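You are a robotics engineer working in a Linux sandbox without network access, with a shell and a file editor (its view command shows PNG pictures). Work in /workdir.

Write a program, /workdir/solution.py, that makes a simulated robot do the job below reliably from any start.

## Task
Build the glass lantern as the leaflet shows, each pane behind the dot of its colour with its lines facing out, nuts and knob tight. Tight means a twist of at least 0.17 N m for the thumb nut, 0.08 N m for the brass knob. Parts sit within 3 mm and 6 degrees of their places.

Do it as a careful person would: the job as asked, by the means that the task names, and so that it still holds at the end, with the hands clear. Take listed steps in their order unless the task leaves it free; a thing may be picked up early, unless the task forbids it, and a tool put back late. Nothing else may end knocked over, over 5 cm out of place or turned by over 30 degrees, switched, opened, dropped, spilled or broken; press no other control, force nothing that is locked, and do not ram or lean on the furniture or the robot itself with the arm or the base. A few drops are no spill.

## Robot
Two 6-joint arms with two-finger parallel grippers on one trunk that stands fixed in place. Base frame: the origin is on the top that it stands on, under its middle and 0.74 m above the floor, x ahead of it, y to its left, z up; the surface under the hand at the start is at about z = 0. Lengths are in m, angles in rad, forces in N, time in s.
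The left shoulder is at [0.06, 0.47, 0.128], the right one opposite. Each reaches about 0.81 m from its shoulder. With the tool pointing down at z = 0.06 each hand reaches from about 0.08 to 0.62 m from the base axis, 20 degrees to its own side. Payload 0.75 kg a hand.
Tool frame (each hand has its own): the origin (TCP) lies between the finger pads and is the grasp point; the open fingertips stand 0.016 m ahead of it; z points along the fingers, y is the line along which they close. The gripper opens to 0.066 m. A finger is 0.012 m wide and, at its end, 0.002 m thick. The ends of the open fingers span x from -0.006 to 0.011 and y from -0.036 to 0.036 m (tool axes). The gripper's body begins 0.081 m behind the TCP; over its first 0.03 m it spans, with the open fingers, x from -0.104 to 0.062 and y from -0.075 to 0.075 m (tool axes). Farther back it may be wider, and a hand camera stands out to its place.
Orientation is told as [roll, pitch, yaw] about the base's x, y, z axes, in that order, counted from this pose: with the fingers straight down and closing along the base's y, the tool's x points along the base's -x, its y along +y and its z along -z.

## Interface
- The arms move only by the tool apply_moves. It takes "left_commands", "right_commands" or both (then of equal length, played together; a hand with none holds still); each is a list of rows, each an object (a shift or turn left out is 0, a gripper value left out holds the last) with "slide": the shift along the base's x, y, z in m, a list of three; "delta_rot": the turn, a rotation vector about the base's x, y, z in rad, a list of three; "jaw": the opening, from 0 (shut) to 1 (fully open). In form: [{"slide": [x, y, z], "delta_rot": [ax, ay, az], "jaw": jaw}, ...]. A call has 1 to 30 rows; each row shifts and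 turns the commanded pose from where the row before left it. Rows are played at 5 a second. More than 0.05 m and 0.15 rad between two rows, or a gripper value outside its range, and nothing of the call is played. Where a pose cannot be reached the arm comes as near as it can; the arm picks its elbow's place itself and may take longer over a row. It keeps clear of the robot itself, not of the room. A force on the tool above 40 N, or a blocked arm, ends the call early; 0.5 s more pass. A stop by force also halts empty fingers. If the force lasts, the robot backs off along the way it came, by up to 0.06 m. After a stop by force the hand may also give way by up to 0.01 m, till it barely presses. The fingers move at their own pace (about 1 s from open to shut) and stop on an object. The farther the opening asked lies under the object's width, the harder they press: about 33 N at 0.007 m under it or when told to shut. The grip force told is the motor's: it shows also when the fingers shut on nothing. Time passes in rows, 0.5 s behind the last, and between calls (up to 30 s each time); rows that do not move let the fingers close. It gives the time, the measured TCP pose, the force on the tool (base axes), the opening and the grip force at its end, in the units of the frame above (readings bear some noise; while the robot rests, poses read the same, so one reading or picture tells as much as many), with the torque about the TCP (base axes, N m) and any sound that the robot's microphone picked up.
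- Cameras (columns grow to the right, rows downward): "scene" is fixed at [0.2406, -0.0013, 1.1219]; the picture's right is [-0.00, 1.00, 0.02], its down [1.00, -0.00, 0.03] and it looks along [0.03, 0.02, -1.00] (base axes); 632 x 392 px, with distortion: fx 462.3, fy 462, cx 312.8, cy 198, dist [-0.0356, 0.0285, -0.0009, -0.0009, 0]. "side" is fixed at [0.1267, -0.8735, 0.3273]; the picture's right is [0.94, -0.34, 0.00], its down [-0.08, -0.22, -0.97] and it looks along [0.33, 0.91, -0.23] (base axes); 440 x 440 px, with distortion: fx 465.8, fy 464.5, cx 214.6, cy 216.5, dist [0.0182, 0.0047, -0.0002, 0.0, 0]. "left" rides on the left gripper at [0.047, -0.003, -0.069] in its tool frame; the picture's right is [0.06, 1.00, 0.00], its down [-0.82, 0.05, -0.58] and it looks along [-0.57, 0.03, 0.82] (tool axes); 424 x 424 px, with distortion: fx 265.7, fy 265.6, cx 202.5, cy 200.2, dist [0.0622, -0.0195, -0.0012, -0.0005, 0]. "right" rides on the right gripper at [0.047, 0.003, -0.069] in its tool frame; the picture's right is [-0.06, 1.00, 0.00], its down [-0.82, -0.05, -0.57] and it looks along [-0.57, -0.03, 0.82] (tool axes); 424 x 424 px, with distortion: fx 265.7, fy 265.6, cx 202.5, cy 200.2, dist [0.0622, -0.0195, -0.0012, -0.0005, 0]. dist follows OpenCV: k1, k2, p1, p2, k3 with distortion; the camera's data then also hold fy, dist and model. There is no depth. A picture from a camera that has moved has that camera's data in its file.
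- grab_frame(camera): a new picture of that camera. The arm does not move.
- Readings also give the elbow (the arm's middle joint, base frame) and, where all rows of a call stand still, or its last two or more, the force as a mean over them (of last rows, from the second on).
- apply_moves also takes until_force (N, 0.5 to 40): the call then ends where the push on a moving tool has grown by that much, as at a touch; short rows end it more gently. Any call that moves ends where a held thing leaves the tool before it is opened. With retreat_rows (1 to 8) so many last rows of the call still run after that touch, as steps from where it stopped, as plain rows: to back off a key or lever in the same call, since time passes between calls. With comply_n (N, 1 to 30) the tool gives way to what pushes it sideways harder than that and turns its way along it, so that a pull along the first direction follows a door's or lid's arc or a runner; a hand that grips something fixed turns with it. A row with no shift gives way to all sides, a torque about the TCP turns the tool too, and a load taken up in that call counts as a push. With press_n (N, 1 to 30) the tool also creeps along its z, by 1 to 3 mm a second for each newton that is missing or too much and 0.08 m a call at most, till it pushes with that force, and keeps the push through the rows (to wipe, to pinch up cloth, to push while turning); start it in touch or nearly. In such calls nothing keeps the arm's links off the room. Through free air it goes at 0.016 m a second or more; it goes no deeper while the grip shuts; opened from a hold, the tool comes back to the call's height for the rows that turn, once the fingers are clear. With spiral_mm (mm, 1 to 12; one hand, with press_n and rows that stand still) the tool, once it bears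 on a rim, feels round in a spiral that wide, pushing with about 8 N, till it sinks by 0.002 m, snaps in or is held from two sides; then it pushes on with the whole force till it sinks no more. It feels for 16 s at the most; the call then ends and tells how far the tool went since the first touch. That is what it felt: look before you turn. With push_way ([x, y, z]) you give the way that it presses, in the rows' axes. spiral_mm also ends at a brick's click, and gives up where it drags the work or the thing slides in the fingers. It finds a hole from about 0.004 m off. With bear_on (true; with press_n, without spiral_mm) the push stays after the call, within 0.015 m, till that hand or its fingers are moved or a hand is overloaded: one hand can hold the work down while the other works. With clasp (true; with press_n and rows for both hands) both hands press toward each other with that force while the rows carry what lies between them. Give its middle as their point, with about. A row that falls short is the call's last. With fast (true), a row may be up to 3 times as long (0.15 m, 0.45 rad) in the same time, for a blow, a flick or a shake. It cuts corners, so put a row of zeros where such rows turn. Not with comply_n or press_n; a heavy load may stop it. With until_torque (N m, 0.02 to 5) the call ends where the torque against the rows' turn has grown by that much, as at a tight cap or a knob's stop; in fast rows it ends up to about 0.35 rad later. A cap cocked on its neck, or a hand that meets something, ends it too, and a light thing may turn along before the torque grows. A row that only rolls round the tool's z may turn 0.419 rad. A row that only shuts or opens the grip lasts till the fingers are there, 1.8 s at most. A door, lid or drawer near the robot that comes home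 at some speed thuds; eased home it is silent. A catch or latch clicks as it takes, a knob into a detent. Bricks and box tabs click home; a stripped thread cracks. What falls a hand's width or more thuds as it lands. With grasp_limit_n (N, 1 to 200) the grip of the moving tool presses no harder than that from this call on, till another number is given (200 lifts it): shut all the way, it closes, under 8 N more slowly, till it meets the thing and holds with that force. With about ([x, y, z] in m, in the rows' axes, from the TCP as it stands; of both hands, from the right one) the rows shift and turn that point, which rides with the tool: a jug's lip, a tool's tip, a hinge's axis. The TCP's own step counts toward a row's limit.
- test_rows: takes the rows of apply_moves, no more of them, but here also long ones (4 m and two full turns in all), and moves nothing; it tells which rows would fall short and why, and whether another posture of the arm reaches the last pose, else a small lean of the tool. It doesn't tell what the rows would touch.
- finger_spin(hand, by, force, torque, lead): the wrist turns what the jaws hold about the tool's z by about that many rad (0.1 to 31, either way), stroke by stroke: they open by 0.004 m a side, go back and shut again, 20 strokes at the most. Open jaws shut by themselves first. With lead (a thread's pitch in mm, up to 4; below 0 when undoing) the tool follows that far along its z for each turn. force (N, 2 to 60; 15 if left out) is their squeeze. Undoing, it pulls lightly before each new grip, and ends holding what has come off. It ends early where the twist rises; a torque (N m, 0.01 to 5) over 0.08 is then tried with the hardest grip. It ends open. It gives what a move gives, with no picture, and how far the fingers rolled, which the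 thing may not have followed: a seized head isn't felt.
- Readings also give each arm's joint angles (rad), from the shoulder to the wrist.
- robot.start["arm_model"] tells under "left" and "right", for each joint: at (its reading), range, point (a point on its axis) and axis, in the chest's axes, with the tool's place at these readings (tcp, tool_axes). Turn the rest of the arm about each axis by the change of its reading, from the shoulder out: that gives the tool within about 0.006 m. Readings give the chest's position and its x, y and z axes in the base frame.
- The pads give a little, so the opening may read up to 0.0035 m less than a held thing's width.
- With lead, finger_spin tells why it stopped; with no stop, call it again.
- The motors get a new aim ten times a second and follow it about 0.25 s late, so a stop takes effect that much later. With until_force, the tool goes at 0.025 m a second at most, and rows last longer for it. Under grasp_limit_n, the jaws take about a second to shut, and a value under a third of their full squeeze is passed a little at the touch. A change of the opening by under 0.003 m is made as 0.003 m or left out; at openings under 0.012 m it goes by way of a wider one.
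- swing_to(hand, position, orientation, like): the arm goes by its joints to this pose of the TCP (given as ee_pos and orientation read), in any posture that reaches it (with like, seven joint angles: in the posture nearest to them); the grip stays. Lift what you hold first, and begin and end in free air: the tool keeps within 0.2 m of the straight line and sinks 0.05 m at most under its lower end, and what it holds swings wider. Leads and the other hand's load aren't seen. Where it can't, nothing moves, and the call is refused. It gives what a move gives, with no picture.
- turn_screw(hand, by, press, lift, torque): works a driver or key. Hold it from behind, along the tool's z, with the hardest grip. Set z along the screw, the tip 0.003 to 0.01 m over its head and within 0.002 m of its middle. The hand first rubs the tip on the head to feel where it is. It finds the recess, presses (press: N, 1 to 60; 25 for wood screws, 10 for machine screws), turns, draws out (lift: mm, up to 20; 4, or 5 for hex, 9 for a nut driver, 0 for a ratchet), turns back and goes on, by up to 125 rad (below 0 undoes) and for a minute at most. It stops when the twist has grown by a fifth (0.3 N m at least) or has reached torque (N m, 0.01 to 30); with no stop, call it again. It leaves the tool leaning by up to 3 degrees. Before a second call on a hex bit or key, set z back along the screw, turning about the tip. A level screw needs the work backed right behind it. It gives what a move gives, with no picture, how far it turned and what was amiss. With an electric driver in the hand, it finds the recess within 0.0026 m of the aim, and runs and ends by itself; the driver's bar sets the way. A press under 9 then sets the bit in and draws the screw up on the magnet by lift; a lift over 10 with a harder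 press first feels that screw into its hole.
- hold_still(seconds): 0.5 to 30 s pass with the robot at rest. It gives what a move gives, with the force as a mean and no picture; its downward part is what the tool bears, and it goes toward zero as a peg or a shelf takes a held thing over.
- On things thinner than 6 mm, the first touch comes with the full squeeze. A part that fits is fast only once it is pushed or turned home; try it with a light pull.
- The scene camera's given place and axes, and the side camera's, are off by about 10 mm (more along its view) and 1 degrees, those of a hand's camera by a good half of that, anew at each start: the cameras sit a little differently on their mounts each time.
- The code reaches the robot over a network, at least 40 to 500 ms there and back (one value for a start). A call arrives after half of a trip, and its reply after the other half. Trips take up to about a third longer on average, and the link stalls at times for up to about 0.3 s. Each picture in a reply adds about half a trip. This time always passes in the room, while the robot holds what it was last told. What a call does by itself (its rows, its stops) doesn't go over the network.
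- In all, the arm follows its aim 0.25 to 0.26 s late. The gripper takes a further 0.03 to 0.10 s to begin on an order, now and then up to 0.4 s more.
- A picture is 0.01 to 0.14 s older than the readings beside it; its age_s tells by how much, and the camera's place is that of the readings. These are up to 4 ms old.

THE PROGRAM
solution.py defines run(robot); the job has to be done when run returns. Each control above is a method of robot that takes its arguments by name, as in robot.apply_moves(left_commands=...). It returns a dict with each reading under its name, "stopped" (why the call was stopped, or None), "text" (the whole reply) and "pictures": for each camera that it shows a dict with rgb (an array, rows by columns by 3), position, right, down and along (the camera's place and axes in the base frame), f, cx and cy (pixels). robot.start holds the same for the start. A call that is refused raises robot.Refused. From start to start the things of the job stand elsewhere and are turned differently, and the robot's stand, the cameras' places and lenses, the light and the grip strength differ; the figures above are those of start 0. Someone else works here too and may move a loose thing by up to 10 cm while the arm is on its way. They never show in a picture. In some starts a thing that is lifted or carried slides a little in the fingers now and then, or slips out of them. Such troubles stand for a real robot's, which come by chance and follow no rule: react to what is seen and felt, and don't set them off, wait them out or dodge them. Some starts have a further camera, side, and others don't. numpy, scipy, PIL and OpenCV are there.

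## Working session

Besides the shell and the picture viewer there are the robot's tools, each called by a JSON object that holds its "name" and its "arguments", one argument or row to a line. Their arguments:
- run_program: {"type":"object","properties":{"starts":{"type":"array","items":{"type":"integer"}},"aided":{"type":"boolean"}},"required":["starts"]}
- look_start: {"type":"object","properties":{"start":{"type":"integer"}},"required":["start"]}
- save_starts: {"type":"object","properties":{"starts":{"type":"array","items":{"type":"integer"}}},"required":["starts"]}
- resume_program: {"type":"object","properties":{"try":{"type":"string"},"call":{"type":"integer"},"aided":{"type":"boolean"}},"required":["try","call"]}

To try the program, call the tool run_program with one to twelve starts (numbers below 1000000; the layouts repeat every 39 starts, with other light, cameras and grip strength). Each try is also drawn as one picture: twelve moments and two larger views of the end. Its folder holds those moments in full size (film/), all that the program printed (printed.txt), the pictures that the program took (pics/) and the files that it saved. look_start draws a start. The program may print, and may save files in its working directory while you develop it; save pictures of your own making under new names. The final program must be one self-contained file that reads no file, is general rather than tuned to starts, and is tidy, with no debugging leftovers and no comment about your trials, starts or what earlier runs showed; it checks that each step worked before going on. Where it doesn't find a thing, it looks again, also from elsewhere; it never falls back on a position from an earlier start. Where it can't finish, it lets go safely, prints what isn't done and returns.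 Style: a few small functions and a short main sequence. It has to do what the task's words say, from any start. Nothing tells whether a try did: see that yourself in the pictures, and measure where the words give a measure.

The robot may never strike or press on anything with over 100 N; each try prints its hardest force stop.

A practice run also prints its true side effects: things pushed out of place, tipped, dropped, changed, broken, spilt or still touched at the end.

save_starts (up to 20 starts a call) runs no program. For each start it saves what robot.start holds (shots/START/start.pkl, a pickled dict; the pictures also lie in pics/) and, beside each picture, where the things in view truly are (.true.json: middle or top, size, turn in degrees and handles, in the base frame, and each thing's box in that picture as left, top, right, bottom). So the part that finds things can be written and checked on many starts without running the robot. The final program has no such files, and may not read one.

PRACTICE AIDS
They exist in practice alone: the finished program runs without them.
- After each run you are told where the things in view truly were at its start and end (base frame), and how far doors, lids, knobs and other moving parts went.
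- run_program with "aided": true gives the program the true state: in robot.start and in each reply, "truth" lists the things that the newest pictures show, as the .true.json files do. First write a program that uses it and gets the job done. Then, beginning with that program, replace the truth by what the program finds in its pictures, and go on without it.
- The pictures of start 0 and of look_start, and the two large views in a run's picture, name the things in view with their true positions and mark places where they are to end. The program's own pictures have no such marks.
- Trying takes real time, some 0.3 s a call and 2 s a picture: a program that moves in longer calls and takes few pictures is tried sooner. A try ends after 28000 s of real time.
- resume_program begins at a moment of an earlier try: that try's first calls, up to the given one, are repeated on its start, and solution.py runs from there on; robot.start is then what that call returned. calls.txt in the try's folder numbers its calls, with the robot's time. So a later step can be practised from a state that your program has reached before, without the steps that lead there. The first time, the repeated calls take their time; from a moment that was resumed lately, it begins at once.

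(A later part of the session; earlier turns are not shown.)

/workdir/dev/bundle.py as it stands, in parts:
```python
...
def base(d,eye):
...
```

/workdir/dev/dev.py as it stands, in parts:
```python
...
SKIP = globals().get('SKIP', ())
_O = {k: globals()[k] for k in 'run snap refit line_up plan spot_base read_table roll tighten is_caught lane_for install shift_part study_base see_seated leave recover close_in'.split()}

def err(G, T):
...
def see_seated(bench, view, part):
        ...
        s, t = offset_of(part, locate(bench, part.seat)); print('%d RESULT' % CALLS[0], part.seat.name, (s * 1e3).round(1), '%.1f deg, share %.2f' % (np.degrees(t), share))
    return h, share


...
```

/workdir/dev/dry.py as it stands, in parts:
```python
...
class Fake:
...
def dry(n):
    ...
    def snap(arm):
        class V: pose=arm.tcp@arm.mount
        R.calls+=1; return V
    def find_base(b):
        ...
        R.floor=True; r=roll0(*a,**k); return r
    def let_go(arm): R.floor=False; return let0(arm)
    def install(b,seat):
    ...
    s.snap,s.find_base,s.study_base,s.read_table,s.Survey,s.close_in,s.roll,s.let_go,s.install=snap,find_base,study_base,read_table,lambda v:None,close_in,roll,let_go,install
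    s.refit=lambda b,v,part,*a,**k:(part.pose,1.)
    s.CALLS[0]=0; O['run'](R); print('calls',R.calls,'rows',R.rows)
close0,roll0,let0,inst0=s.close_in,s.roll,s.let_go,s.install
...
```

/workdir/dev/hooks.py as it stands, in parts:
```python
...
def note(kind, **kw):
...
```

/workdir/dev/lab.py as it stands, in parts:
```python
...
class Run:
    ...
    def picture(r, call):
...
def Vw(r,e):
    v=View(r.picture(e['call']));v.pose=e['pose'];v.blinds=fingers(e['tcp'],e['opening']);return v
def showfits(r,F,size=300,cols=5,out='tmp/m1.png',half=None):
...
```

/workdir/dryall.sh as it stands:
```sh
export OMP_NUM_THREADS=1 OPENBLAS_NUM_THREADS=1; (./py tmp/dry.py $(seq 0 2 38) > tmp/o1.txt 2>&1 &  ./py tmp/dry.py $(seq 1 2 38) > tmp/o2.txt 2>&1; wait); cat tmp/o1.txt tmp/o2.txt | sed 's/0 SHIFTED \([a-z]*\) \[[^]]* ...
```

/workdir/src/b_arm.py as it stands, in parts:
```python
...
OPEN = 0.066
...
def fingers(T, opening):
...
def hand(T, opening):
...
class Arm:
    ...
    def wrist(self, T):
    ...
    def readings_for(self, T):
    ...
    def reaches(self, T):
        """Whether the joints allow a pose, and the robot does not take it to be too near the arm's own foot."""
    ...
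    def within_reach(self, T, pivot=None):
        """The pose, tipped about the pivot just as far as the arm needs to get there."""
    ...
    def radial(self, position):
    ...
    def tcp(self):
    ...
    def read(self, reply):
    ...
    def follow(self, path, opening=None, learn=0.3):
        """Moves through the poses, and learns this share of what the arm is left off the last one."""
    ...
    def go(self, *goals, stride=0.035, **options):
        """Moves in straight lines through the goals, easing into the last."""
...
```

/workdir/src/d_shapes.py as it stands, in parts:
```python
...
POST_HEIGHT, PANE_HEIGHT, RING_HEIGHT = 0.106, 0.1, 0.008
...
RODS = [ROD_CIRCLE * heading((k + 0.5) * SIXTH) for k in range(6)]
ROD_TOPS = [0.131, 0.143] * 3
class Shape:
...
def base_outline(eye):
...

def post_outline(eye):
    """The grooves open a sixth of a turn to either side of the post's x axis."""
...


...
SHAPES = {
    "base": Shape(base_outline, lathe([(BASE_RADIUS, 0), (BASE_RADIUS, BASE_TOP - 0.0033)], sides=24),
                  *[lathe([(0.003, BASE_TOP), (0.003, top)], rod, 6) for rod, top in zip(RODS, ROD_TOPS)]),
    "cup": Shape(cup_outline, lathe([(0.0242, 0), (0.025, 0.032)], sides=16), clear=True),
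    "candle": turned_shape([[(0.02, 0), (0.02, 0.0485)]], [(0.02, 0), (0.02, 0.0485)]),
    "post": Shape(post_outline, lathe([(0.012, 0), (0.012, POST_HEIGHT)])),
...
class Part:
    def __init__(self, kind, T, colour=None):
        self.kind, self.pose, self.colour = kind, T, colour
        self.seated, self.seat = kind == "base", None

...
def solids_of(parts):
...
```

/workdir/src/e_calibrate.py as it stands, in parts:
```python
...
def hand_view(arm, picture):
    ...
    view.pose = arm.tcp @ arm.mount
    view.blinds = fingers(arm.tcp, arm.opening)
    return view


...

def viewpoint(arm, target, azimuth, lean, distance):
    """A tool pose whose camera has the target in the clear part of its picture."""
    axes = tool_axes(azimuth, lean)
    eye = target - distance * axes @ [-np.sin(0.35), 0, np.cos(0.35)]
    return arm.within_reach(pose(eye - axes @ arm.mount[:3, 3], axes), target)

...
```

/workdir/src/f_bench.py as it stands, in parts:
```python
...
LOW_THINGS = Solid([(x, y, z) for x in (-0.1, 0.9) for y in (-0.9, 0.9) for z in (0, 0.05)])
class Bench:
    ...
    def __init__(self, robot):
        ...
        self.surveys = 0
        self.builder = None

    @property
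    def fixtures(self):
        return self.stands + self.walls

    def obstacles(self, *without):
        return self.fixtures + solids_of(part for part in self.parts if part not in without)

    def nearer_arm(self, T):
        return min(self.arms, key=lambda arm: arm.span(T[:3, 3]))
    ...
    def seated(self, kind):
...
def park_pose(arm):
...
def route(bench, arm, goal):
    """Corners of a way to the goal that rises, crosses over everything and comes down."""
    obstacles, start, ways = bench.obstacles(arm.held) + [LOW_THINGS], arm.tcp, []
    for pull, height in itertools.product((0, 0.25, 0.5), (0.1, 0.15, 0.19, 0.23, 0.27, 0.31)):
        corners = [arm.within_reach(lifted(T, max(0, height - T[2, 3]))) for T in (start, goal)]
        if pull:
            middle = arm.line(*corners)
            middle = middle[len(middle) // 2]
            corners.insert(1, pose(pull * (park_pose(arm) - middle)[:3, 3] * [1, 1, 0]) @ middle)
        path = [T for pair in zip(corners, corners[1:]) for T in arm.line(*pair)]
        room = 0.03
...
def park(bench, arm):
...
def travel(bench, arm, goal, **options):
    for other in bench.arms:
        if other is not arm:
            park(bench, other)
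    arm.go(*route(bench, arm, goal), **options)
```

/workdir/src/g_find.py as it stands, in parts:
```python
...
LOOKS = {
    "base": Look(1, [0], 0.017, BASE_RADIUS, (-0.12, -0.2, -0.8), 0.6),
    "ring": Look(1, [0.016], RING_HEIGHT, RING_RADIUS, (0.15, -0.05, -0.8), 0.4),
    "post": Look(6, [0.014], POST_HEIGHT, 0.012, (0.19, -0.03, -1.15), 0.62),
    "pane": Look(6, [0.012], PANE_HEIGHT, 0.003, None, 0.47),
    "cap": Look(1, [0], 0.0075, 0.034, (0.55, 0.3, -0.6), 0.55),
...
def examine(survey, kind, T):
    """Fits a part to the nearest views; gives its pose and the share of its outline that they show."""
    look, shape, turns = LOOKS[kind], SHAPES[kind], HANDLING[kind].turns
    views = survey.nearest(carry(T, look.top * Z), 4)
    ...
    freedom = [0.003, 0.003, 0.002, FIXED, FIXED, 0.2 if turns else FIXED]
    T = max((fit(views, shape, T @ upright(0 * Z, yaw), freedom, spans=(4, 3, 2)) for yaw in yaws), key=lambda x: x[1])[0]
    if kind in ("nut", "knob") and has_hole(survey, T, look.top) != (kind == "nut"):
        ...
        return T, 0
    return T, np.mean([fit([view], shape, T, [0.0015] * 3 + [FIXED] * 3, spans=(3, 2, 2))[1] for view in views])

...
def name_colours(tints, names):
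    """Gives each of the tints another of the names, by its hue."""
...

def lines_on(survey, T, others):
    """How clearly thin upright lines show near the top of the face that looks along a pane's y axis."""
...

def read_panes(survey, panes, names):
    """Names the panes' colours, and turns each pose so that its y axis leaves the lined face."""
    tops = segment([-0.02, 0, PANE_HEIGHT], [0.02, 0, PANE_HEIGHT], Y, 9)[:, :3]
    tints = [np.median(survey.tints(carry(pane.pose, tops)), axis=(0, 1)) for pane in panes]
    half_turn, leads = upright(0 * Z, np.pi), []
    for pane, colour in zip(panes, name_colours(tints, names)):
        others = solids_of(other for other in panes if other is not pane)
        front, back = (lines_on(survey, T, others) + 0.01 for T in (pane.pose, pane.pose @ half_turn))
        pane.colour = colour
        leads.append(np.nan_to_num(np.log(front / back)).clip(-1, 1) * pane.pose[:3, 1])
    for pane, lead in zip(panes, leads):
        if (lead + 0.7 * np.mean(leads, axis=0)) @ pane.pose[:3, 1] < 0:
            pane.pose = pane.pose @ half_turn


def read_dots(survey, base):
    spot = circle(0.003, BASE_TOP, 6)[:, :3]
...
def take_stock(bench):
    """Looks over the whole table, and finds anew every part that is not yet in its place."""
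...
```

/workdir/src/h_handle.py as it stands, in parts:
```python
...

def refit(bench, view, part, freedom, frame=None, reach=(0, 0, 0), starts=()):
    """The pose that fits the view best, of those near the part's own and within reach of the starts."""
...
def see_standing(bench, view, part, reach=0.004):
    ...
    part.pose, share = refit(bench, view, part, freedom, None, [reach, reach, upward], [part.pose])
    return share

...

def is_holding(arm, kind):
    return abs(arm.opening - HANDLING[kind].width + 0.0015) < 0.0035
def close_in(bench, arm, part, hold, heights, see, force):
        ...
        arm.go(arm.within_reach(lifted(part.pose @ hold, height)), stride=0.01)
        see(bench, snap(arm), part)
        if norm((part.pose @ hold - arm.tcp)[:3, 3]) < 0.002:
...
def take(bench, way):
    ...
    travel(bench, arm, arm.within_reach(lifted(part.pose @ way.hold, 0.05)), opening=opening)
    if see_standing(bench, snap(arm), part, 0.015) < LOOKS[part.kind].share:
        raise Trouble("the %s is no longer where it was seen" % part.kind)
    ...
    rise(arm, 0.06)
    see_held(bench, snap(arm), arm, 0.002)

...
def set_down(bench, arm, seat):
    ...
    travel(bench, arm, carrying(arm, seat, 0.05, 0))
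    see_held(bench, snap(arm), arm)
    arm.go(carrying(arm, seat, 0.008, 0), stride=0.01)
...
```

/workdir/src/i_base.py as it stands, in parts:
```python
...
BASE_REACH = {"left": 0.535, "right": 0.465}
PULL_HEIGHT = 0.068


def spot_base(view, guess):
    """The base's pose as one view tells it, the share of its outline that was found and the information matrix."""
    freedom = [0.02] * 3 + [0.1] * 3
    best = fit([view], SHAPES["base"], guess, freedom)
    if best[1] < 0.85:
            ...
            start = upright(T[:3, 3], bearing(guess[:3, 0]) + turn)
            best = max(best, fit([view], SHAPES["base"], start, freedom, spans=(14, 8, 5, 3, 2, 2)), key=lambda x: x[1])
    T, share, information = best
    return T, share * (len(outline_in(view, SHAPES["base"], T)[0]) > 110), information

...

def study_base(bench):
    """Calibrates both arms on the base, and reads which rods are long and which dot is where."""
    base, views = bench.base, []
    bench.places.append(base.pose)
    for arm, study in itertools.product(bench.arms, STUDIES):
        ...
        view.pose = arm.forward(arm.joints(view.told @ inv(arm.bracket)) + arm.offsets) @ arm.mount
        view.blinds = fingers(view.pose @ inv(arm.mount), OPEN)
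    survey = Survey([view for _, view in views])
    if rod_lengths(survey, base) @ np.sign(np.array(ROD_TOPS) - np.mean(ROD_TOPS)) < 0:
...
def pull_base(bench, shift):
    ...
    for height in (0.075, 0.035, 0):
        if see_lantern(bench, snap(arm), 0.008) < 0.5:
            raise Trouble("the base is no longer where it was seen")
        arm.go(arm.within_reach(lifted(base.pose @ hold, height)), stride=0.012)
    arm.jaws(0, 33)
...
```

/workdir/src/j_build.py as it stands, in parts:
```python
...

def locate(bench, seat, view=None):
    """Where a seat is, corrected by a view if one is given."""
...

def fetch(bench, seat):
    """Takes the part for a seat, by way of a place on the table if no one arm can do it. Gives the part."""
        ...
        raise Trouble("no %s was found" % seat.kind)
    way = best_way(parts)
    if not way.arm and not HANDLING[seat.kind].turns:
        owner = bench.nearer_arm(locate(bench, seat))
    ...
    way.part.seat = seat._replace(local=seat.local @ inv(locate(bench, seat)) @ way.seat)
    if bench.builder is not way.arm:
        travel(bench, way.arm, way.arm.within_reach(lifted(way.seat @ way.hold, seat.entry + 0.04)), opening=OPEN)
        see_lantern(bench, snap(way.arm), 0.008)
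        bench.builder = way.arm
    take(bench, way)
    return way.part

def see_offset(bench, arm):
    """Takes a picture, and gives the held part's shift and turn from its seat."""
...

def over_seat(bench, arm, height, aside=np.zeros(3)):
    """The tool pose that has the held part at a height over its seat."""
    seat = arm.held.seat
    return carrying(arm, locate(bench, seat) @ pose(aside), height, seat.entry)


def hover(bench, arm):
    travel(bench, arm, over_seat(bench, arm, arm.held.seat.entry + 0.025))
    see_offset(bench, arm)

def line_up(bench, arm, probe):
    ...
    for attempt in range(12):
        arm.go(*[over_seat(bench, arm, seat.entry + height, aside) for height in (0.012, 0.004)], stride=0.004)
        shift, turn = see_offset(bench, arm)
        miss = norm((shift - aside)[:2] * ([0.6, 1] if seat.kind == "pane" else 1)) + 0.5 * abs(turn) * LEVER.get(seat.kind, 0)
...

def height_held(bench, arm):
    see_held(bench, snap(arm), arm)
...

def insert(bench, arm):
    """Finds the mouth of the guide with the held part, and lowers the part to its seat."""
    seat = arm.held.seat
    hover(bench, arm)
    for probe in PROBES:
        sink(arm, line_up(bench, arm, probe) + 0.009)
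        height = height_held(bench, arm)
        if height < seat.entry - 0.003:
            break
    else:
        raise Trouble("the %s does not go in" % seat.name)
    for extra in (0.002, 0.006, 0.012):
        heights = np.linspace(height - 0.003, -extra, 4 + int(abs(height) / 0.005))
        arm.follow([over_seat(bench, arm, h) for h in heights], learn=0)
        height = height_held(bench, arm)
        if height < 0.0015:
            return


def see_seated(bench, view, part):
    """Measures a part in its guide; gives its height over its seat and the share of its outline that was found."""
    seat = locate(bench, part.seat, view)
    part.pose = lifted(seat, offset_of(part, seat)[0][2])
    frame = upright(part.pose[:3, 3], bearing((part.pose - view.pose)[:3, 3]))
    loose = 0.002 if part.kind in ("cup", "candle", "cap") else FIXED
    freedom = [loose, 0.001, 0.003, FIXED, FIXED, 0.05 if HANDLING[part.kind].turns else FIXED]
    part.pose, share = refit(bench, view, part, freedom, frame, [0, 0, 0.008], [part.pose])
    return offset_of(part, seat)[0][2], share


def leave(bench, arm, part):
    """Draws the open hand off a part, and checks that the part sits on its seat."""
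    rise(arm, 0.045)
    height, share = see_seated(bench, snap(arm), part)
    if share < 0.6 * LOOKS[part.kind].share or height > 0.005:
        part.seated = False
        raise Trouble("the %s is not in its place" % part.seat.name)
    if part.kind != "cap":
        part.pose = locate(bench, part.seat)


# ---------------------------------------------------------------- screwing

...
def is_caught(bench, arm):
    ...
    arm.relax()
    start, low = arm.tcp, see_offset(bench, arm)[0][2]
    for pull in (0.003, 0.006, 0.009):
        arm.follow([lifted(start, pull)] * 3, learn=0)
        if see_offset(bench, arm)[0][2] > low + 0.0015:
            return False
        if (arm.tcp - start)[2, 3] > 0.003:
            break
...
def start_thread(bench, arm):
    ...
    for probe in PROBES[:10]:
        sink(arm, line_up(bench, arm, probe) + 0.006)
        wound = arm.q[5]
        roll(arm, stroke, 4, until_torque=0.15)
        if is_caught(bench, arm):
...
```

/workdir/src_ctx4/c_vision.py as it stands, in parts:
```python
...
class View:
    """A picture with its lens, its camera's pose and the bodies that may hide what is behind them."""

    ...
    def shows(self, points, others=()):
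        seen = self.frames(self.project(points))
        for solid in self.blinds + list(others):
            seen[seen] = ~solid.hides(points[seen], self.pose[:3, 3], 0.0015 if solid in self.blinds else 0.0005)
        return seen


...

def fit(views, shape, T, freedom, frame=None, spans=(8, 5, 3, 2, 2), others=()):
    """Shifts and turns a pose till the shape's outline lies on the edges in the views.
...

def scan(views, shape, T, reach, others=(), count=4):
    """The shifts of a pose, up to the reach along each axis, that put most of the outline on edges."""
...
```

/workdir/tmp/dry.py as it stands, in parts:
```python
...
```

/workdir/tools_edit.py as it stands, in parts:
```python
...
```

```bash
cd /workdir; cp -r src src_026; cat > tmp/e.py <<'E'
from tools_edit import sub
import re
f='src/c_vision.py'
sub(f,'''    """A picture with its lens, its camera's pose and the bodies that may hide what is behind them."""''',
'''    """A picture with its lens, its camera's pose and, in the camera's frame, the fingers that hide some of it."""''')
sub(f,'''        seen = self.frames(self.project(points))
        for solid in self.blinds + list(others):
            seen[seen] = ~solid.hides(points[seen], self.pose[:3, 3], 0.0015 if solid in self.blinds else 0.0005)
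        return seen
''','''        seen, local = self.frames(self.project(points)), carry(inv(self.pose), points)
        for solid in self.blinds:
            seen[seen] = ~solid.hides(local[seen], 0 * Z, 0.0015)
        for solid in others:
            seen[seen] = ~solid.hides(points[seen], self.pose[:3, 3], 0.0005)
        return seen
''')
s=open(f).read()
a,b=s.index('def fit(views'),s.index('def scan(')
s=s[:a]+'''# A body is a list of parts or views that move as one, with the expected error along and about a frame's axes.
Body = collections.namedtuple("Body", "things frame freedom")


def edge_terms(view, part, bodies, others, span):
    """For each point seen of a part's outline: how the bodies' motions shift it, and the nearest edge."""
    points, uv, normal, change = outline_in(view, part.shape, part.pose, others)
    if not len(points):
        return np.zeros((0, 6 * len(bodies) + 2))
    pull = np.stack([((view.project(points + 1e-5 * axis) - uv) * normal).sum(1) / 1e-5 for axis in (X, Y, Z)], 1)
    slopes = [((part in things) - (view in things)) * slope @ frame[:3, :3]
              for things, frame, _ in bodies for slope in (pull, np.cross(points - frame[:3, 3], pull))]
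    return np.column_stack(slopes + list(nearest_edges(view, uv, normal, change, span)))


def adjust(views, parts, bodies, spans=(8, 5, 3, 2, 2), others=()):
    """Moves the bodies till the parts' outlines lie on the edges in the views.

    Gives for each part how well each of its points has met an edge, and the information matrix."""
    prior = np.diag(np.concatenate([body.freedom for body in bodies]) ** -2)
    bodies, x = list(bodies), np.zeros(len(prior))
    for span in spans:
        solids = {part: part.solids for part in parts} if len(parts) > 1 else {}
        screens = [[solid for other in solids if other is not part for solid in solids[other]] for part in parts]
        terms = [np.vstack([edge_terms(view, part, bodies, screen + list(others), span) for view in views])
                 for part, screen in zip(parts, screens)]
        rows = np.vstack(terms)
        J, offset, clarity, dx = rows[:, :-2], rows[:, -2], rows[:, -1], 0 * x
        for _ in range(4):
            weight = 2 * clarity / (1 + (3 * (offset - J @ dx) / span) ** 2) ** 2
            information = J.T @ (J * weight[:, None]) + prior
            dx = np.linalg.solve(information, J.T @ (weight * offset) - prior @ x)
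        x += dx
        for index, (body, step) in enumerate(zip(bodies, dx.reshape(-1, 6))):
            bodies[index] = body._replace(frame=body.frame @ motion(step))
            for thing in body.things:
                thing.pose = bodies[index].frame @ inv(body.frame) @ thing.pose
    return [(np.abs(rows[:, -2] - rows[:, :-2] @ dx) < 1) * np.sqrt(rows[:, -1]) for rows in terms], information


def share_of(hits):
    return hits.sum() / max(len(hits), 10)


def fit(views, part, T, freedom, frame=None, spans=(8, 5, 3, 2, 2), others=()):
    """The pose near T that fits a part to the views, the share of its outline found and the information matrix."""
    part = copy.copy(part)
    part.pose = T
    hits, information = adjust(views, [part], [Body([part], T if frame is None else frame, freedom)], spans, others)
    return part.pose, share_of(hits[0]), information


'''+s[b:]
open(f,'w').write(s)

f='src/d_shapes.py'
sub(f,'''def post_outline(eye):''','''def rods_outline(eye):
    lines = [base_outline(eye)]
    for rod, top in zip(RODS, ROD_TOPS):
        lines += [flanks([(0.003, 0.03), (0.003, 0.122)], eye, 8, at=rod), circle(0.0021, top, 6, at=rod),
                  flanks([(0.003, 0.126), (0.003, top - 0.001)], eye, int((top - 0.124) / 0.002), at=rod)]
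    return np.vstack(lines)


def post_outline(eye):''')
sub(f,'''        self.kind, self.pose, self.colour = kind, T, colour
''','''        self.kind, self.shape, self.pose, self.colour = kind, SHAPES[kind], T, colour
''')
sub(f,'''    @property
    def shape(self):
        return SHAPES[self.kind]

''','')

f='src/e_calibrate.py'
sub(f,'view.blinds = fingers(arm.tcp, arm.opening)','view.blinds = fingers(inv(arm.mount), arm.opening)')
sub(f,'''def viewpoint(arm, target, azimuth, lean, distance):
    """A tool pose whose camera has the target in the clear part of its picture."""
    axes = tool_axes(azimuth, lean)
    eye = target - distance * axes @ [-np.sin(0.35), 0, np.cos(0.35)]''','''def viewpoint(arm, target, azimuth, lean, distance, ahead=0.35):
    """A tool pose whose camera sees the target at an angle ahead of the way that the fingers point."""
    axes = tool_axes(azimuth, lean)
    eye = target - distance * axes @ [-np.sin(ahead), 0, np.cos(ahead)]''')

f='src/f_bench.py'
sub(f,'''        self.builder = None
''','''        self.builder = self.watcher = None
        self.mismatch = pose()
''')
sub(f,'''    def nearer_arm(self, T):''','''    def other(self, arm):
        return self.arms[arm is self.arms[0]]

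    def nearer_arm(self, T):''')
sub(f,'''    obstacles, start, ways = bench.obstacles(arm.held) + [LOW_THINGS], arm.tcp, []
''','''    other, start, ways = bench.other(arm), arm.tcp, []
    obstacles = bench.obstacles(arm.held) + [LOW_THINGS] + hand(other.tcp, other.opening)
''')
sub(f,'''    for other in bench.arms:
        if other is not arm:
            park(bench, other)
    arm.go(*route(bench, arm, goal), **options)
''','''    bench.watcher = None
    park(bench, bench.other(arm))
    arm.go(*route(bench, arm, goal), **options)


def first_free(bench, arm, poses, others=()):
    """The first of some poses that the open hand can take with room to spare."""
    obstacles = bench.obstacles() + [LOW_THINGS] + list(others)
    for T in poses:
        if arm.reaches(T) and (arm.wrist(T) + arm.shoulder)[0] > 0.03 and gap(hand(T, OPEN), obstacles) > 0.025:
            return T
    raise Trouble("the %s hand has no room to look from" % arm.side)
''')

f='src/g_find.py'
s=open(f).read()
a,b=s.index('def lines_on('),s.index('def read_dots(')
s=s[:a]+'''def read_panes(survey, panes, names):
    tops = segment([-0.02, 0, PANE_HEIGHT], [0.02, 0, PANE_HEIGHT], Y, 9)[:, :3]
    tints = [np.median(survey.tints(carry(pane.pose, tops)), axis=(0, 1)) for pane in panes]
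    for pane, colour in zip(panes, name_colours(tints, names)):
        pane.colour = colour


def lines_on(view, T):
    """How clearly thin upright lines show near the top of the face that looks along a pane's y axis."""
    face = np.arange(-0.023, 0.0231, 0.0005)[:, None, None] * X + 0.003 * Y + np.arange(0.076, 0.092, 0.002)[:, None] * Z
    profile = np.log(sample(view.image, view.project(carry(T, face))).clip(0) + 20).mean((1, 2))
    return np.sort(np.abs(profile - ndimage.median_filter(profile, 17, mode="nearest")))[-8:].mean()


'''+s[b:]
s=s.replace('''    look, shape, turns = LOOKS[kind], SHAPES[kind], HANDLING[kind].turns''','''    look, part, turns = LOOKS[kind], Part(kind, T), HANDLING[kind].turns''')
s=s.replace('fit(views, shape,','fit(views, part,').replace('fit([view], shape,','fit([view], part,')
open(f,'w').write(s)

f='src/i_base.py'
s=open(f).read()
s=s.replace('''    freedom = [0.02] * 3 + [0.1] * 3
    best = fit([view], SHAPES["base"], guess, freedom)''','''    base, freedom = Part("base", guess), [0.02] * 3 + [0.1] * 3
    best = fit([view], base, guess, freedom)''').replace('fit([view], SHAPES["base"], start','fit([view], base, start').replace('outline_in(view, SHAPES["base"], T)','outline_in(view, base.shape, T)')
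s=s.replace('''        view.blinds = fingers(view.pose @ inv(arm.mount), OPEN)
''','''        view.blinds = fingers(inv(arm.mount), OPEN)
''')
s=s.replace('''        if see_lantern(bench, snap(arm), 0.008) < 0.5:
            raise Trouble("the base is no longer where it was seen")
''','''        base.pose, share = refit(bench, [snap(arm)], base, LANTERN_FREEDOM, None, [0.008] * 3, [base.pose])
        if share < 0.5:
            raise Trouble("the base is no longer where it was seen")
''')
s=s.replace('''        study_base(bench)
        take_stock(bench)
''','''        study_base(bench)
        take_stock(bench)
    bench.base.shape = Shape(rods_outline, *SHAPES["base"].solids)
''')
s=s.replace('PULL_HEIGHT = 0.068\n','PULL_HEIGHT = 0.068\nLANTERN_FREEDOM = [0.002, 0.002, 0.002, FIXED, FIXED, 0.01]\n')
open(f,'w').write(s)

f='src/h_handle.py'
s=open(f).read()
a,b=s.index('def refit('),s.index('def is_holding(')
s=s[:a]+'''def refit(bench, views, part, freedom, frame=None, reach=(0, 0, 0), starts=()):
    """The pose that fits the views best, of those near the part's own and within reach of the starts."""
    others = solids_of(other for other in bench.parts if other is not part)
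    best = fit(views, part, part.pose, freedom, frame, (5, 3, 2, 2), others)[:2]
    if best[1] < 0.8:
        for T in [T for start in starts for T in scan(views, part.shape, start, reach, others, 3)]:
            T, share, _ = fit(views, part, T, freedom, frame, (5, 3, 2, 2), others)
            if share > best[1] + 0.12:
                best = T, share - 0.1
    return best


def see_standing(bench, arm, part, reach=0.004):
    """Corrects the pose of a part that stands upright; gives the share of its outline that was found."""
    freedom = [0.003] * 3 + [FIXED, FIXED, 0.1 if HANDLING[part.kind].turns else FIXED]
    upward = min(reach, 0.006 + np.ptp(LOOKS[part.kind].levels))
    part.pose, share = refit(bench, [snap(arm)], part, freedom, None, [reach, reach, upward], [part.pose])
    return share


def in_fingers(arm):
    """The held part as a body, which most easily swings about the line between the pads."""
    part = arm.held
    frame = pose(arm.tcp[:3, 3], part.pose[:3, :3] @ rot(Z * bearing(arm.grip[1, :3])))
    turn = {"post": 0.04, "ring": 0.04, "pane": 0.005}.get(part.kind, FIXED)
    return Body([part], frame, [0.0007, 0.0015, 0.0015, 0.025, 0.009, turn])


def see_held(bench, arm, views, swings=(0, -0.06, 0.06)):
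    """Corrects the pose of the part in the fingers; gives the share of its outline that was found."""
    (part,), frame, freedom = in_fingers(arm)
    starts = [turned_about(part.pose, frame[:3, 3], angle * frame[:3, 0]) for angle in swings]
    part.pose, share = refit(bench, views, part, freedom, frame, [0.003, 0.003, 0.008], starts)
    arm.grip = inv(arm.tcp) @ part.pose
    return share


'''+s[b:]
s=s.replace('see(bench, snap(arm), part)','see(bench, arm, part)').replace('see_standing(bench, snap(arm), part','see_standing(bench, arm, part')
s=s.replace('see_held(bench, snap(arm), arm, 0.002)','see_held(bench, arm, [snap(arm)])').replace('see_held(bench, snap(arm), arm)','see_held(bench, arm, [snap(arm)])')
open(f,'w').write(s)

f='src/j_build.py'
s=open(f).read()
a,b=s.index('def locate('),s.index('def fetch(')
s=s[:a]+'''def locate(bench, seat):
    return bench.seated(seat.anchor)[0].pose @ seat.local


def read_lines(bench, pane):
    """Looks at both faces of a pane, and turns its pose so that its y axis leaves the lined one."""
    arm, marks = bench.nearer_arm(pane.pose), []
    for _ in range(2):
        pane.pose = pane.pose @ upright(0 * Z, np.pi)
        facing, target = bearing(-pane.pose[:3, 1]), carry(pane.pose, 0.085 * Z)
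        poses = (viewpoint(arm, target, facing + skew, tipping(facing + skew, lean), distance)
                 for distance, lean, skew in itertools.product((0.2, 0.25), (0.4, 0.2), (0, 0.35, -0.35)))
        travel(bench, arm, first_free(bench, arm, poses), opening=OPEN)
        view = snap(arm)
        T, _ = refit(bench, [view], pane, [0.003] * 3 + [FIXED] * 3)
        marks.append(lines_on(view, T))
    if marks[0] > marks[1]:
        pane.pose = pane.pose @ upright(0 * Z, np.pi)


'''+s[b:]
s=s.replace('''    way = best_way(parts)
    if not way.arm and''','''    if seat.kind == "pane":
        read_lines(bench, parts[0])
    way = best_way(parts)
    if not way.arm and''')
s=s.replace('''    if bench.builder is not way.arm:
        travel(bench, way.arm, way.arm.within_reach(lifted(way.seat @ way.hold, seat.entry + 0.04)), opening=OPEN)
        see_lantern(bench, snap(way.arm), 0.008)
        bench.builder = way.arm
''','''    bench.builder = way.arm
''')
a,b=s.index('def see_offset('),s.index('def over_seat(')
s=s[:a]+'''def post_watcher(bench, arm, part):
    """Brings the other hand's camera to where it sees the mouth of a part's guide from the side."""
    watcher, seat, hold = bench.other(arm), locate(bench, part.seat), inv(part.pose) @ arm.tcp
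    mouth = carry(seat, part.seat.entry * Z)
    heights = np.linspace(-0.02, max(0.05, offset_of(part, seat)[0][2] + 0.01), 5)
    sweep = [solid for height, turn in itertools.product(heights, np.arange(10 if part.kind in THREADS else 1) * np.pi / 5)
             for solid in hand(arm.within_reach(seat @ upright(height * Z, turn) @ hold, mouth), 0.045)]
    options = sorted(itertools.product(watcher.radial(mouth) + np.arange(-4, 5) * 0.25, (0.3, 0.45, 0.6),
                                       (0.2, 0.225, 0.25, 0.28), (0.35, 0.5, 0.65)),
                     key=lambda o: 0.7 * abs(heading(o[0]) @ arm.tcp[:3, 0]) + 0.1 * abs(o[0] - watcher.radial(mouth))
                     + 1.5 * o[1] + 8 * o[2] + abs(o[3] - 0.5))
    poses = (viewpoint(watcher, mouth, azimuth, tipping(azimuth, np.pi / 2 - dip - ahead), distance, ahead)
             for azimuth, dip, distance, ahead in options)
    watcher.go(*route(bench, watcher, first_free(bench, watcher, poses, sweep)), opening=OPEN)
    bench.watcher, bench.mismatch = watcher, pose()


def both_views(bench, arm, part):
    """Pictures by the hand that works on a part and by the one that watches it."""
    if not bench.watcher:
        post_watcher(bench, arm, part)
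    own, side = snap(arm), snap(bench.watcher)
    side.pose = bench.mismatch @ side.pose
    side.blinds += fingers(inv(side.pose) @ arm.tcp, arm.opening)
    return [own, side]


def match(bench, views, body):
    """Fits the lantern, the watcher's camera and one part to both views at once; gives the part's share."""
    (part,), before = body.things, views[1].pose
    built = [other for other in bench.parts if other.seated]
    marks = [other for other in built if other.kind in ("base", "post", "ring", "cap") and other is not part]
    frame = upright(carry(locate(bench, part.seat), part.seat.entry * Z))
    bodies = [Body(built, frame, LANTERN_FREEDOM), Body(views[1:], frame, [0.003] * 3 + [0.005] * 3), body]
    bodies += [in_seat(cap) for cap in marks if cap.kind == "cap"]
    hits, _ = adjust(views, [part] + marks, bodies, others=solids_of(p for p in bench.parts if p not in marks + [part]))
    bench.mismatch = views[1].pose @ inv(before) @ bench.mismatch
    if share_of(np.concatenate(hits[1:])) < 0.35:
        raise Trouble("the lantern is no longer where it was seen")
    return share_of(hits[0])


def in_seat(part):
    """A part in its guide as a body."""
    play = 0.002 if part.kind in ("cup", "candle", "cap") else 0.0007
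    return Body([part], part.pose, [play, play, 0.003, FIXED, FIXED, 0.05 if HANDLING[part.kind].turns else FIXED])


def see_offset(bench, arm):
    """Looks with both hands, and gives the held part's shift and turn from its seat."""
    part = arm.held
    views = both_views(bench, arm, part)
    if match(bench, views, in_fingers(arm)) < LOOKS[part.kind].share:
        see_held(bench, arm, views, np.arange(-4, 5) * 0.06)
        if match(bench, views, in_fingers(arm)) < 0.6 * LOOKS[part.kind].share:
            raise Trouble("the %s is not seen in the fingers" % part.seat.name)
    arm.grip = inv(arm.tcp) @ part.pose
    return offset_of(part, locate(bench, part.seat))


'''+s[b:]
s=s.replace('''    travel(bench, arm, over_seat(bench, arm, arm.held.seat.entry + 0.025))
''','''    seat = arm.held.seat
    travel(bench, arm, over_seat(bench, arm, max(seat.entry + 0.02, max(ROD_TOPS) + 0.015 - locate(bench, seat)[2, 3])))
''')
s=s.replace('''        arm.go(*[over_seat(bench, arm, seat.entry + height, aside) for height in (0.012, 0.004)], stride=0.004)
''','''        arm.go(*[over_seat(bench, arm, seat.entry + height, aside) for height in (0.012, 0.004)], stride=0.004)
''')
a,b=s.index('def height_held('),s.index('# ---------------------------------------------------------------- screwing')
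s=s[:a]+'''def insert(bench, arm):
    """Finds the mouth of the guide with the held part, and lowers the part to its seat."""
    seat = arm.held.seat
    hover(bench, arm)
    for probe in PROBES:
        sink(arm, line_up(bench, arm, probe) + 0.009)
        shift, _ = see_offset(bench, arm)
        if shift[2] < seat.entry - 0.0025 and norm(shift[:2]) < 0.004:
            break
    else:
        raise Trouble("the %s does not go in" % seat.name)
    for goal in [seat.entry - 0.028] * (seat.entry > 0.05) + [-0.003, -0.007, -0.012, None]:
        if shift[2] < 0.001:
            return
        if goal is None or norm(shift[:2]) > 0.005:
            raise Trouble("the %s sticks" % seat.name)
        heights = np.linspace(shift[2] - 0.003, goal, 4 + int(abs(shift[2] - goal) / 0.005))
        arm.follow([over_seat(bench, arm, height) for height in heights], learn=0)
        shift, _ = see_offset(bench, arm)


def see_seated(bench, arm, part):
    """Measures a part in its guide with both hands; gives the share of its outline that was found."""
    seat = locate(bench, part.seat)
    part.pose = lifted(seat, offset_of(part, seat)[0][2])
    return match(bench, both_views(bench, arm, part), in_seat(part))


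def leave(bench, arm, part):
    """Draws the open hand off a part, and checks that the part sits on its seat."""
    rise(arm, 0.045)
    share = see_seated(bench, arm, part)
    shift, turn = offset_of(part, locate(bench, part.seat))
    if share < 0.6 * LOOKS[part.kind].share or norm(shift) > 0.003 or abs(turn) > 0.1:
        part.seated = False
        raise Trouble("the %s is not in its place" % part.seat.name)
    if part.kind != "cap":
        part.pose = locate(bench, part.seat)


'''+s[b:]
s=s.replace('''    start, low = arm.tcp, see_offset(bench, arm)[0][2]
    for pull in (0.003, 0.006, 0.009):
        arm.follow([lifted(start, pull)] * 3, learn=0)
        if see_offset(bench, arm)[0][2] > low + 0.0015:
            return False
''','''    start, (low, _) = arm.tcp, see_offset(bench, arm)
    if norm(low[:2]) > 0.003:
        return False
    for pull in (0.004, 0.008):
        arm.follow([lifted(start, pull)] * 3, learn=0)
        if see_offset(bench, arm)[0][2] > low[2] + 0.0015:
            return False
''')
s=s.replace('''        sink(arm, line_up(bench, arm, probe) + 0.006)
        wound = arm.q[5]
        roll(arm, stroke, 4, until_torque=0.15)''','''        sink(arm, line_up(bench, arm, probe) + 0.008)
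        see_offset(bench, arm)
        wound = arm.q[5]
        roll(arm, stroke, 6, until_torque=0.15)''')
s=s.replace('see_seated(bench, snap(arm), part)','see_seated(bench, arm, part)')
open(f,'w').write(s)

f='dev/dev.py'
s=open(f).read()
s=s.replace("see_seated leave recover close_in'","see_seated leave recover close_in adjust post_watcher lines_on match'")
a,b=s.index('def refit('),s.index('def spot_base(')
s=s[:a]+'''def caller(n=2):
    f = _sys._getframe(n)
    while f.f_code.co_name in ('see_seated', 'see_offset', '<lambda>', 'match'): f = f.f_back
    return f.f_code.co_name


def refit(bench, views, part, *a, **k):
    T, share = _O['refit'](bench, views, part, *a, **k); tag = _sys._getframe(1).f_code.co_name[4:] + '/' + caller(3)
    n = [len(outline_in(view, part.shape, T, solids_of(p for p in bench.parts if p is not part))[0]) for view in views]
    note('fit', tag=tag, what=part.kind, T0=part.pose, T=T, share=share, n=n, view=views[0].entry, args=a, parts=[(p.kind, p.pose) for p in bench.parts if p is not part])
    print('  %d fit %s %s %.2f n%s' % (CALLS[0], tag, part.kind, share, n), *err(part.pose, T))
    return T, share


def adjust(views, parts, *a, **k):
    hits, H = _O['adjust'](views, parts, *a, **k); LAST[:] = hits
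    return hits, H
LAST = []


def match(bench, views, body):
    part = body.things[0]; T0, B0, W0 = part.pose, bench.base.pose, views[1].pose; before = [(p.kind, p.pose, p.seated) for p in bench.parts]
    try: return _O['match'](bench, views, body)
    finally:
        S = locate(bench, part.seat); s, t = offset_of(part, S); hits = np.concatenate(LAST[1:]); M = upright(carry(S, part.seat.entry * Z))
        note('match', tag=caller(), what=part.kind, name=part.seat.name, index=bench.parts.index(part), before=before, after=[(p.kind, p.pose, p.seated) for p in bench.parts], W0=W0, body=body[1:], seat=S, entry=part.seat.entry,
             views=[v.entry for v in views], poses=[v.pose for v in views], blinds=[[b.planes for b in v.blinds] for v in views], share=share_of(LAST[0]), lshare=share_of(hits))
        print('  %d M %s %.2f/%d L %.2f/%d' % (CALLS[0], caller(), share_of(LAST[0]), len(LAST[0]), share_of(hits), len(hits)), 'off', *(s * 1e3).round(1), '%.1f' % np.degrees(t), 'tilt', *err(S, part.pose)[3:5],
              '| part', *err(T0, part.pose)[:3], '| base', *err(B0, bench.base.pose)[[0, 1, 2, 5]], '| cam', *err(M, views[1].pose @ inv(W0) @ M)[:3])


def post_watcher(bench, arm, part):
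    t = time.time(); _O['post_watcher'](bench, arm, part); w = bench.watcher; d = carry(locate(bench, part.seat), part.seat.entry * Z) - (w.tcp @ w.mount)[:3, 3]
    print('  %d WATCH %s d %.3f dip %.2f skew %.2f along %.2f lean %.2f' % (CALLS[0], w.side, norm(d), -np.arcsin(d[2] / norm(d)), wrap(bearing(d) - w.radial(part.pose[:3, 3])), heading(bearing(d)) @ arm.tcp[:3, 0], norm(lean_of(w.tcp))), '(%.1fs)' % (time.time() - t))


def lines_on(view, T):
    m = _O['lines_on'](view, T); print('  %d LINES %.3f facing %.0f' % (CALLS[0], m, np.degrees(bearing(T[:3, 1])))); note('lines', view=view.entry, T=T, mark=m)
    return m


'''+s[b:]
s=s.replace('''def see_seated(bench, view, part):
    h, share = _O['see_seated'](bench, view, part)''','''def see_seated(bench, arm, part):
    share = _O['see_seated'](bench, arm, part)''').replace('return h, share','return share')
open(f,'w').write(s)
sub('dev/lab.py',"v.pose=e['pose'];v.blinds=fingers(e['tcp'],e['opening'])","v.pose=e['pose'];v.blinds=fingers(inv(e['pose'])@e['tcp'],e['opening'])")
sub('dev/dry.py',"class V: pose=arm.tcp@arm.mount\n","class V: pose=arm.tcp@arm.mount; blinds=[]\n")
sub('dev/dry.py',"    s.refit=lambda b,v,part,*a,**k:(part.pose,1.)\n","    s.refit=lambda b,v,part,*a,**k:(part.pose,1.); s.match=lambda *a:1.; s.lines_on=lambda v,T:T[1,1]\n")
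E
./py tmp/e.py; cat tmp/lenient.py; grep -n "see_lantern\|see_held\|see_seated\|see_standing\|locate(.*view" src/*; ./build.sh dev/hooks.py dev/dev.py; time ./py tmp/dry.py 4 | tr '|' '\n' | head -20; cat tmp/dry4.txt | grep WATCH
```

```text
def leave(bench, arm, part):
    try: _O['leave'](bench, arm, part)
    except Trouble as t:
        print('LEAVE-FAIL', t); part.seated = True; part.pose = locate(bench, part.seat)
src/h_handle.py:99:def see_standing(bench, arm, part, reach=0.004):
src/h_handle.py:115:def see_held(bench, arm, views, swings=(0, -0.06, 0.06)):
src/h_handle.py:152:    if see_standing(bench, arm, part, 0.015) < LOOKS[part.kind].share:
src/h_handle.py:154:    close_in(bench, arm, part, way.hold, (0.022, 0, 0, 0), see_standing, HANDLING[part.kind].force)
src/h_handle.py:156:    see_held(bench, arm, [snap(arm)])
src/h_handle.py:188:    see_held(bench, arm, [snap(arm)])
src/h_handle.py:194:    if see_standing(bench, arm, part) < LOOKS[part.kind].share:
src/j_build.py:124:        see_held(bench, arm, views, np.arange(-4, 5) * 0.06)
src/j_build.py:177:def see_seated(bench, arm, part):
src/j_build.py:187:    share = see_seated(bench, arm, part)
src/j_build.py:275:            see_seated(bench, arm, part)
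src/j_build.py:276:        close_in(bench, arm, part, hold, (0.003, 0, 0, 0), see_seated, 33)
2015 solution.py
4 
 11s 
 missing {} 
 0 SHIFTED cup [0.165 0.074] [0.526 0.228] 
 Trouble: the post 5 is not in its place 
 Trouble: the post 5 is not in its place 
 Trouble: the post 5 is not in its place 
 Trouble: the post 5 is not in its place 
 Not done: post 5, post 6, red pane, orange pane, yellow pane, green pane, blue pane, purple pane, top ring, thumb nut 1, thumb nut 2, thumb nut 3, cap, knob 
 calls 752 rows 4584
  0 WATCH right d 0.280 dip 0.60 skew 0.50 along 0.05 lean 0.62 (0.3s)
  0 WATCH left d 0.226 dip 0.30 skew 0.25 along 0.95 lean 0.92 (0.1s)
  0 WATCH right d 0.225 dip 0.30 skew -0.00 along -0.05 lean 0.77 (0.0s)
  0 WATCH right d 0.226 dip 0.29 skew -0.24 along 0.75 lean 0.77 (0.1s)
  0 WATCH right d 0.225 dip 0.30 skew -0.24 along 0.66 lean 0.77 (0.1s)
  0 WATCH right d 0.225 dip 0.30 skew -0.50 along 0.23 lean 0.77 (0.1s)
  0 WATCH right d 0.250 dip 0.30 skew -0.25 along 0.76 lean 0.77 (0.1s)
  0 WATCH right d 0.225 dip 0.30 skew -0.25 along 0.56 lean 0.92 (0.1s)
  0 WATCH right d 0.225 dip 0.30 skew -0.25 along 0.56 lean 0.92 (0.1s)
  0 WATCH right d 0.225 dip 0.30 skew -0.25 along 0.56 lean 0.92 (0.1s)
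real	0m11.315s
user	0m11.218s
sys	0m0.218s
```

```bash
cd /workdir; cat > tmp/e.py <<'E'
from tools_edit import sub
sub('dev/dry.py',"s.match=lambda *a:1.;","s.match=match;")
sub('dev/dry.py',"    def let_go(arm):","""    def match(b,v,body):
        p=body.things[0]
        if p.seated: p.pose=locate(b,p.seat)
        return 1.
    def let_go(arm):""")
E
./py tmp/e.py; time bash dryall.sh; cat tmp/dry*.txt | grep WATCH | awk '{print $3,$5,$7}' | sed 's/0.22[0-9]/0.225/; s/0.2[45][0-9]/0.25/; s/0.199\|0.20[0-9]/0.2/; s/0.2[78][0-9]/0.28/' | sort | uniq -c | sort -rn | head -14
```

```text
0 13s nut calls 948;2 16s nut nut calls 985;4 15s cup knob calls 1000;6 16s cup candle knob nut nut calls 1058;8 14s nut calls 966;10 16s nut calls 968;12 16s nut knob calls 993;14 16s candle nut nut calls 996;16 16s cup nut knob calls 1033;18 16s cup nut knob calls 1007;20 13s knob nut calls 984;22 14s nut calls 949;24 15s nut calls 971;26 15s candle nut knob calls 991;28 14s cup nut calls 979;30 14s cup nut calls 989;32 15s nut knob calls 999;34 16s cup nut calls 1009;36 15s nut calls 982;38 15s nut knob calls 987;1 14s nut nut calls 965;5 14s candle nut calls 992;7 12s nut calls 875;9 15s candle nut calls 1008;11 13s nut knob calls 971;13 14s knob nut nut calls 999;15 14s nut nut knob calls 994;17 13s nut nut calls 966;19 14s nut knob calls 892;21 15s nut nut knob calls 992;23 15s nut nut knob calls 992;25 16s candle nut nut knob calls 1034;27 15s nut calls 980;29 15s cup nut calls 986;31 14s nut calls 950;33 17s cup nut nut knob calls 1021;35 14s nut calls 961;37 14s nut knob calls 983;
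3 11s nut Trouble: no free way for the right arm Trouble: no free way for the right arm Trouble: no free way for the right arm Trouble: no free way for the right arm Not done: thumb nut 2, thumb nut 3, cap, knob calls 766
    263 left 0.225 0.30
    211 right 0.225 0.30
    112 left 0.25 0.30
     75 right 0.25 0.30
     48 right 0.2 0.30
     24 left 0.2 0.30
     18 left 0.25 0.45
      6 left 0.25 0.31
      5 right 0.225 0.29
      4 right 0.2 0.60
      2 right 0.2 0.29
      2 left 0.225 0.29
      1 right 0.28 0.60
      1 right 0.28 0.30
real	4m58.893s
user	9m17.424s
sys	0m4.031s
```

```bash
cd /workdir; grep -v "^  0 M\|fit" tmp/dry3.txt | awk '/thumb nut 2/{f=1} f' | head -12 | cut -c1-150; cat > tmp/a.py <<'E'
import sys; sys.argv=['x']
exec(open('tmp/dry.py').read())
r0=s.route
def route(b,arm,goal):
    try: return r0(b,arm,goal)
    except Trouble:
        import traceback; traceback.print_stack(limit=5,file=sys.stderr); print(arm.tcp,goal,b.other(arm).tcp,arm.readings_for(goal),arm.reaches(goal),arm.q,file=sys.stderr); raise SystemExit
s.route=route
with contextlib.redirect_stdout(io.StringIO()): dry(3)
E
./py tmp/a.py
```

```text
0 ---- thumb nut 2
  0 plan none nut
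  0 plan none nut
  0 plan nut  left cost 0.28 lean 0.00 q5 -0.28 -> 1.96  (0.2s)
  0 plan nut  right cost 0.75 lean 0.00 q5 -1.40 -> 0.06  (0.1s)
  0 grip nut opening 0.0230 off 0.0 -0.0 0.1 
0 SHIFTED nut [0.236 0.15 ] [0.11  0.068]
  0 plan nut  right cost 0.75 lean 0.00 q5 -1.40 -> 0.06  (0.1s)
  0 grip nut opening 0.0230 off -0.0 0.0 -0.1 
Trouble: no free way for the right arm
0 RECOVER
0 ---- thumb nut 2Traceback (most recent call last):
  File "/workdir/tmp/a.py", line 3, in <module>
    r0=s.route
       ^
NameError: name 's' is not defined
```

```bash
cd /workdir; cat tmp/dry.py | head -3; sed -i "s#tmp/dry.py#dev/dry.py#" tmp/a.py; ./py tmp/a.py 2>&1 | tail -32
```

```text
import dev.dry
  File "/workdir/solution.py", line 1753, in install
    (start_thread if seat.kind in THREADS else insert)(bench, bench.builder)
  File "/workdir/solution.py", line 1715, in start_thread
    hover(bench, arm)
  File "/workdir/solution.py", line 1600, in hover
    travel(bench, arm, over_seat(bench, arm, max(seat.entry + 0.02, max(ROD_TOPS) + 0.015 - locate(bench, seat)[2, 3])))
  File "/workdir/solution.py", line 816, in travel
    arm.go(*route(bench, arm, goal), **options)
  File "/workdir/tmp/a.py", line 7, in route
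    import traceback; traceback.print_stack(limit=5,file=sys.stderr); print(arm.tcp,goal,b.other(arm).tcp,arm.readings_for(goal),arm.reaches(goal),arm.q,file=sys.stderr); raise SystemExit
[[ 0.9659 -0.259   0.0002  0.11  ]
 [-0.259  -0.9659  0.0001  0.068 ]
 [ 0.0002 -0.0002 -1.      0.0731]
 [ 0.      0.      0.      1.    ]] [[ 0.6411  0.7675  0.      0.1638]
 [ 0.7675 -0.6411  0.0002 -0.0707]
 [ 0.0002 -0.0001 -1.      0.1821]
 [ 0.      0.      0.      1.    ]] [[-1.     -0.0001 -0.0003  0.25  ]
 [-0.0001  1.      0.0004  0.5499]
 [ 0.0003  0.0004 -1.      0.28  ]
 [ 0.      0.      0.      1.    ]] [ 1.3165  0.3822  1.2882  0.      1.471  -2.7   ] True [ 1.4782  0.9186  0.7881 -0.0002  1.4348 -1.4014]
```

```bash
cd /workdir; cat > tmp/e.py <<'E'
from tools_edit import sub
sub('src/f_bench.py','''    for pull, height in itertools.product((0, 0.25, 0.5), (0.1, 0.15, 0.19, 0.23, 0.27, 0.31)):
''','''    homeward = (park_pose(arm) - (start + goal) / 2)[:3, 3] * [1, 1, 0]
    for detour, height in itertools.product((0 * X, homeward / 4, homeward / 2, 0.1 * X), (0.1, 0.15, 0.19, 0.23, 0.27, 0.31)):
''')
sub('src/f_bench.py','''        if pull:
            middle = arm.line(*corners)
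            middle = middle[len(middle) // 2]
            corners.insert(1, pose(pull * (park_pose(arm) - middle)[:3, 3] * [1, 1, 0]) @ middle)
''','''        if detour.any():
            line = arm.line(*corners)
            corners.insert(1, arm.within_reach(pose(detour) @ line[len(line) // 2]))
''')
E
./py tmp/e.py; ./build.sh dev/hooks.py dev/dev.py tmp/lenient.py; ./py tmp/dry.py 3
```

```text
2021 solution.py
3 | 14s | missing {} | 0 SHIFTED nut [0.236 0.15 ] [0.11  0.068] | 0 SHIFTED nut [0.165 0.259] [0.11  0.068] | calls 974 rows 6100
```

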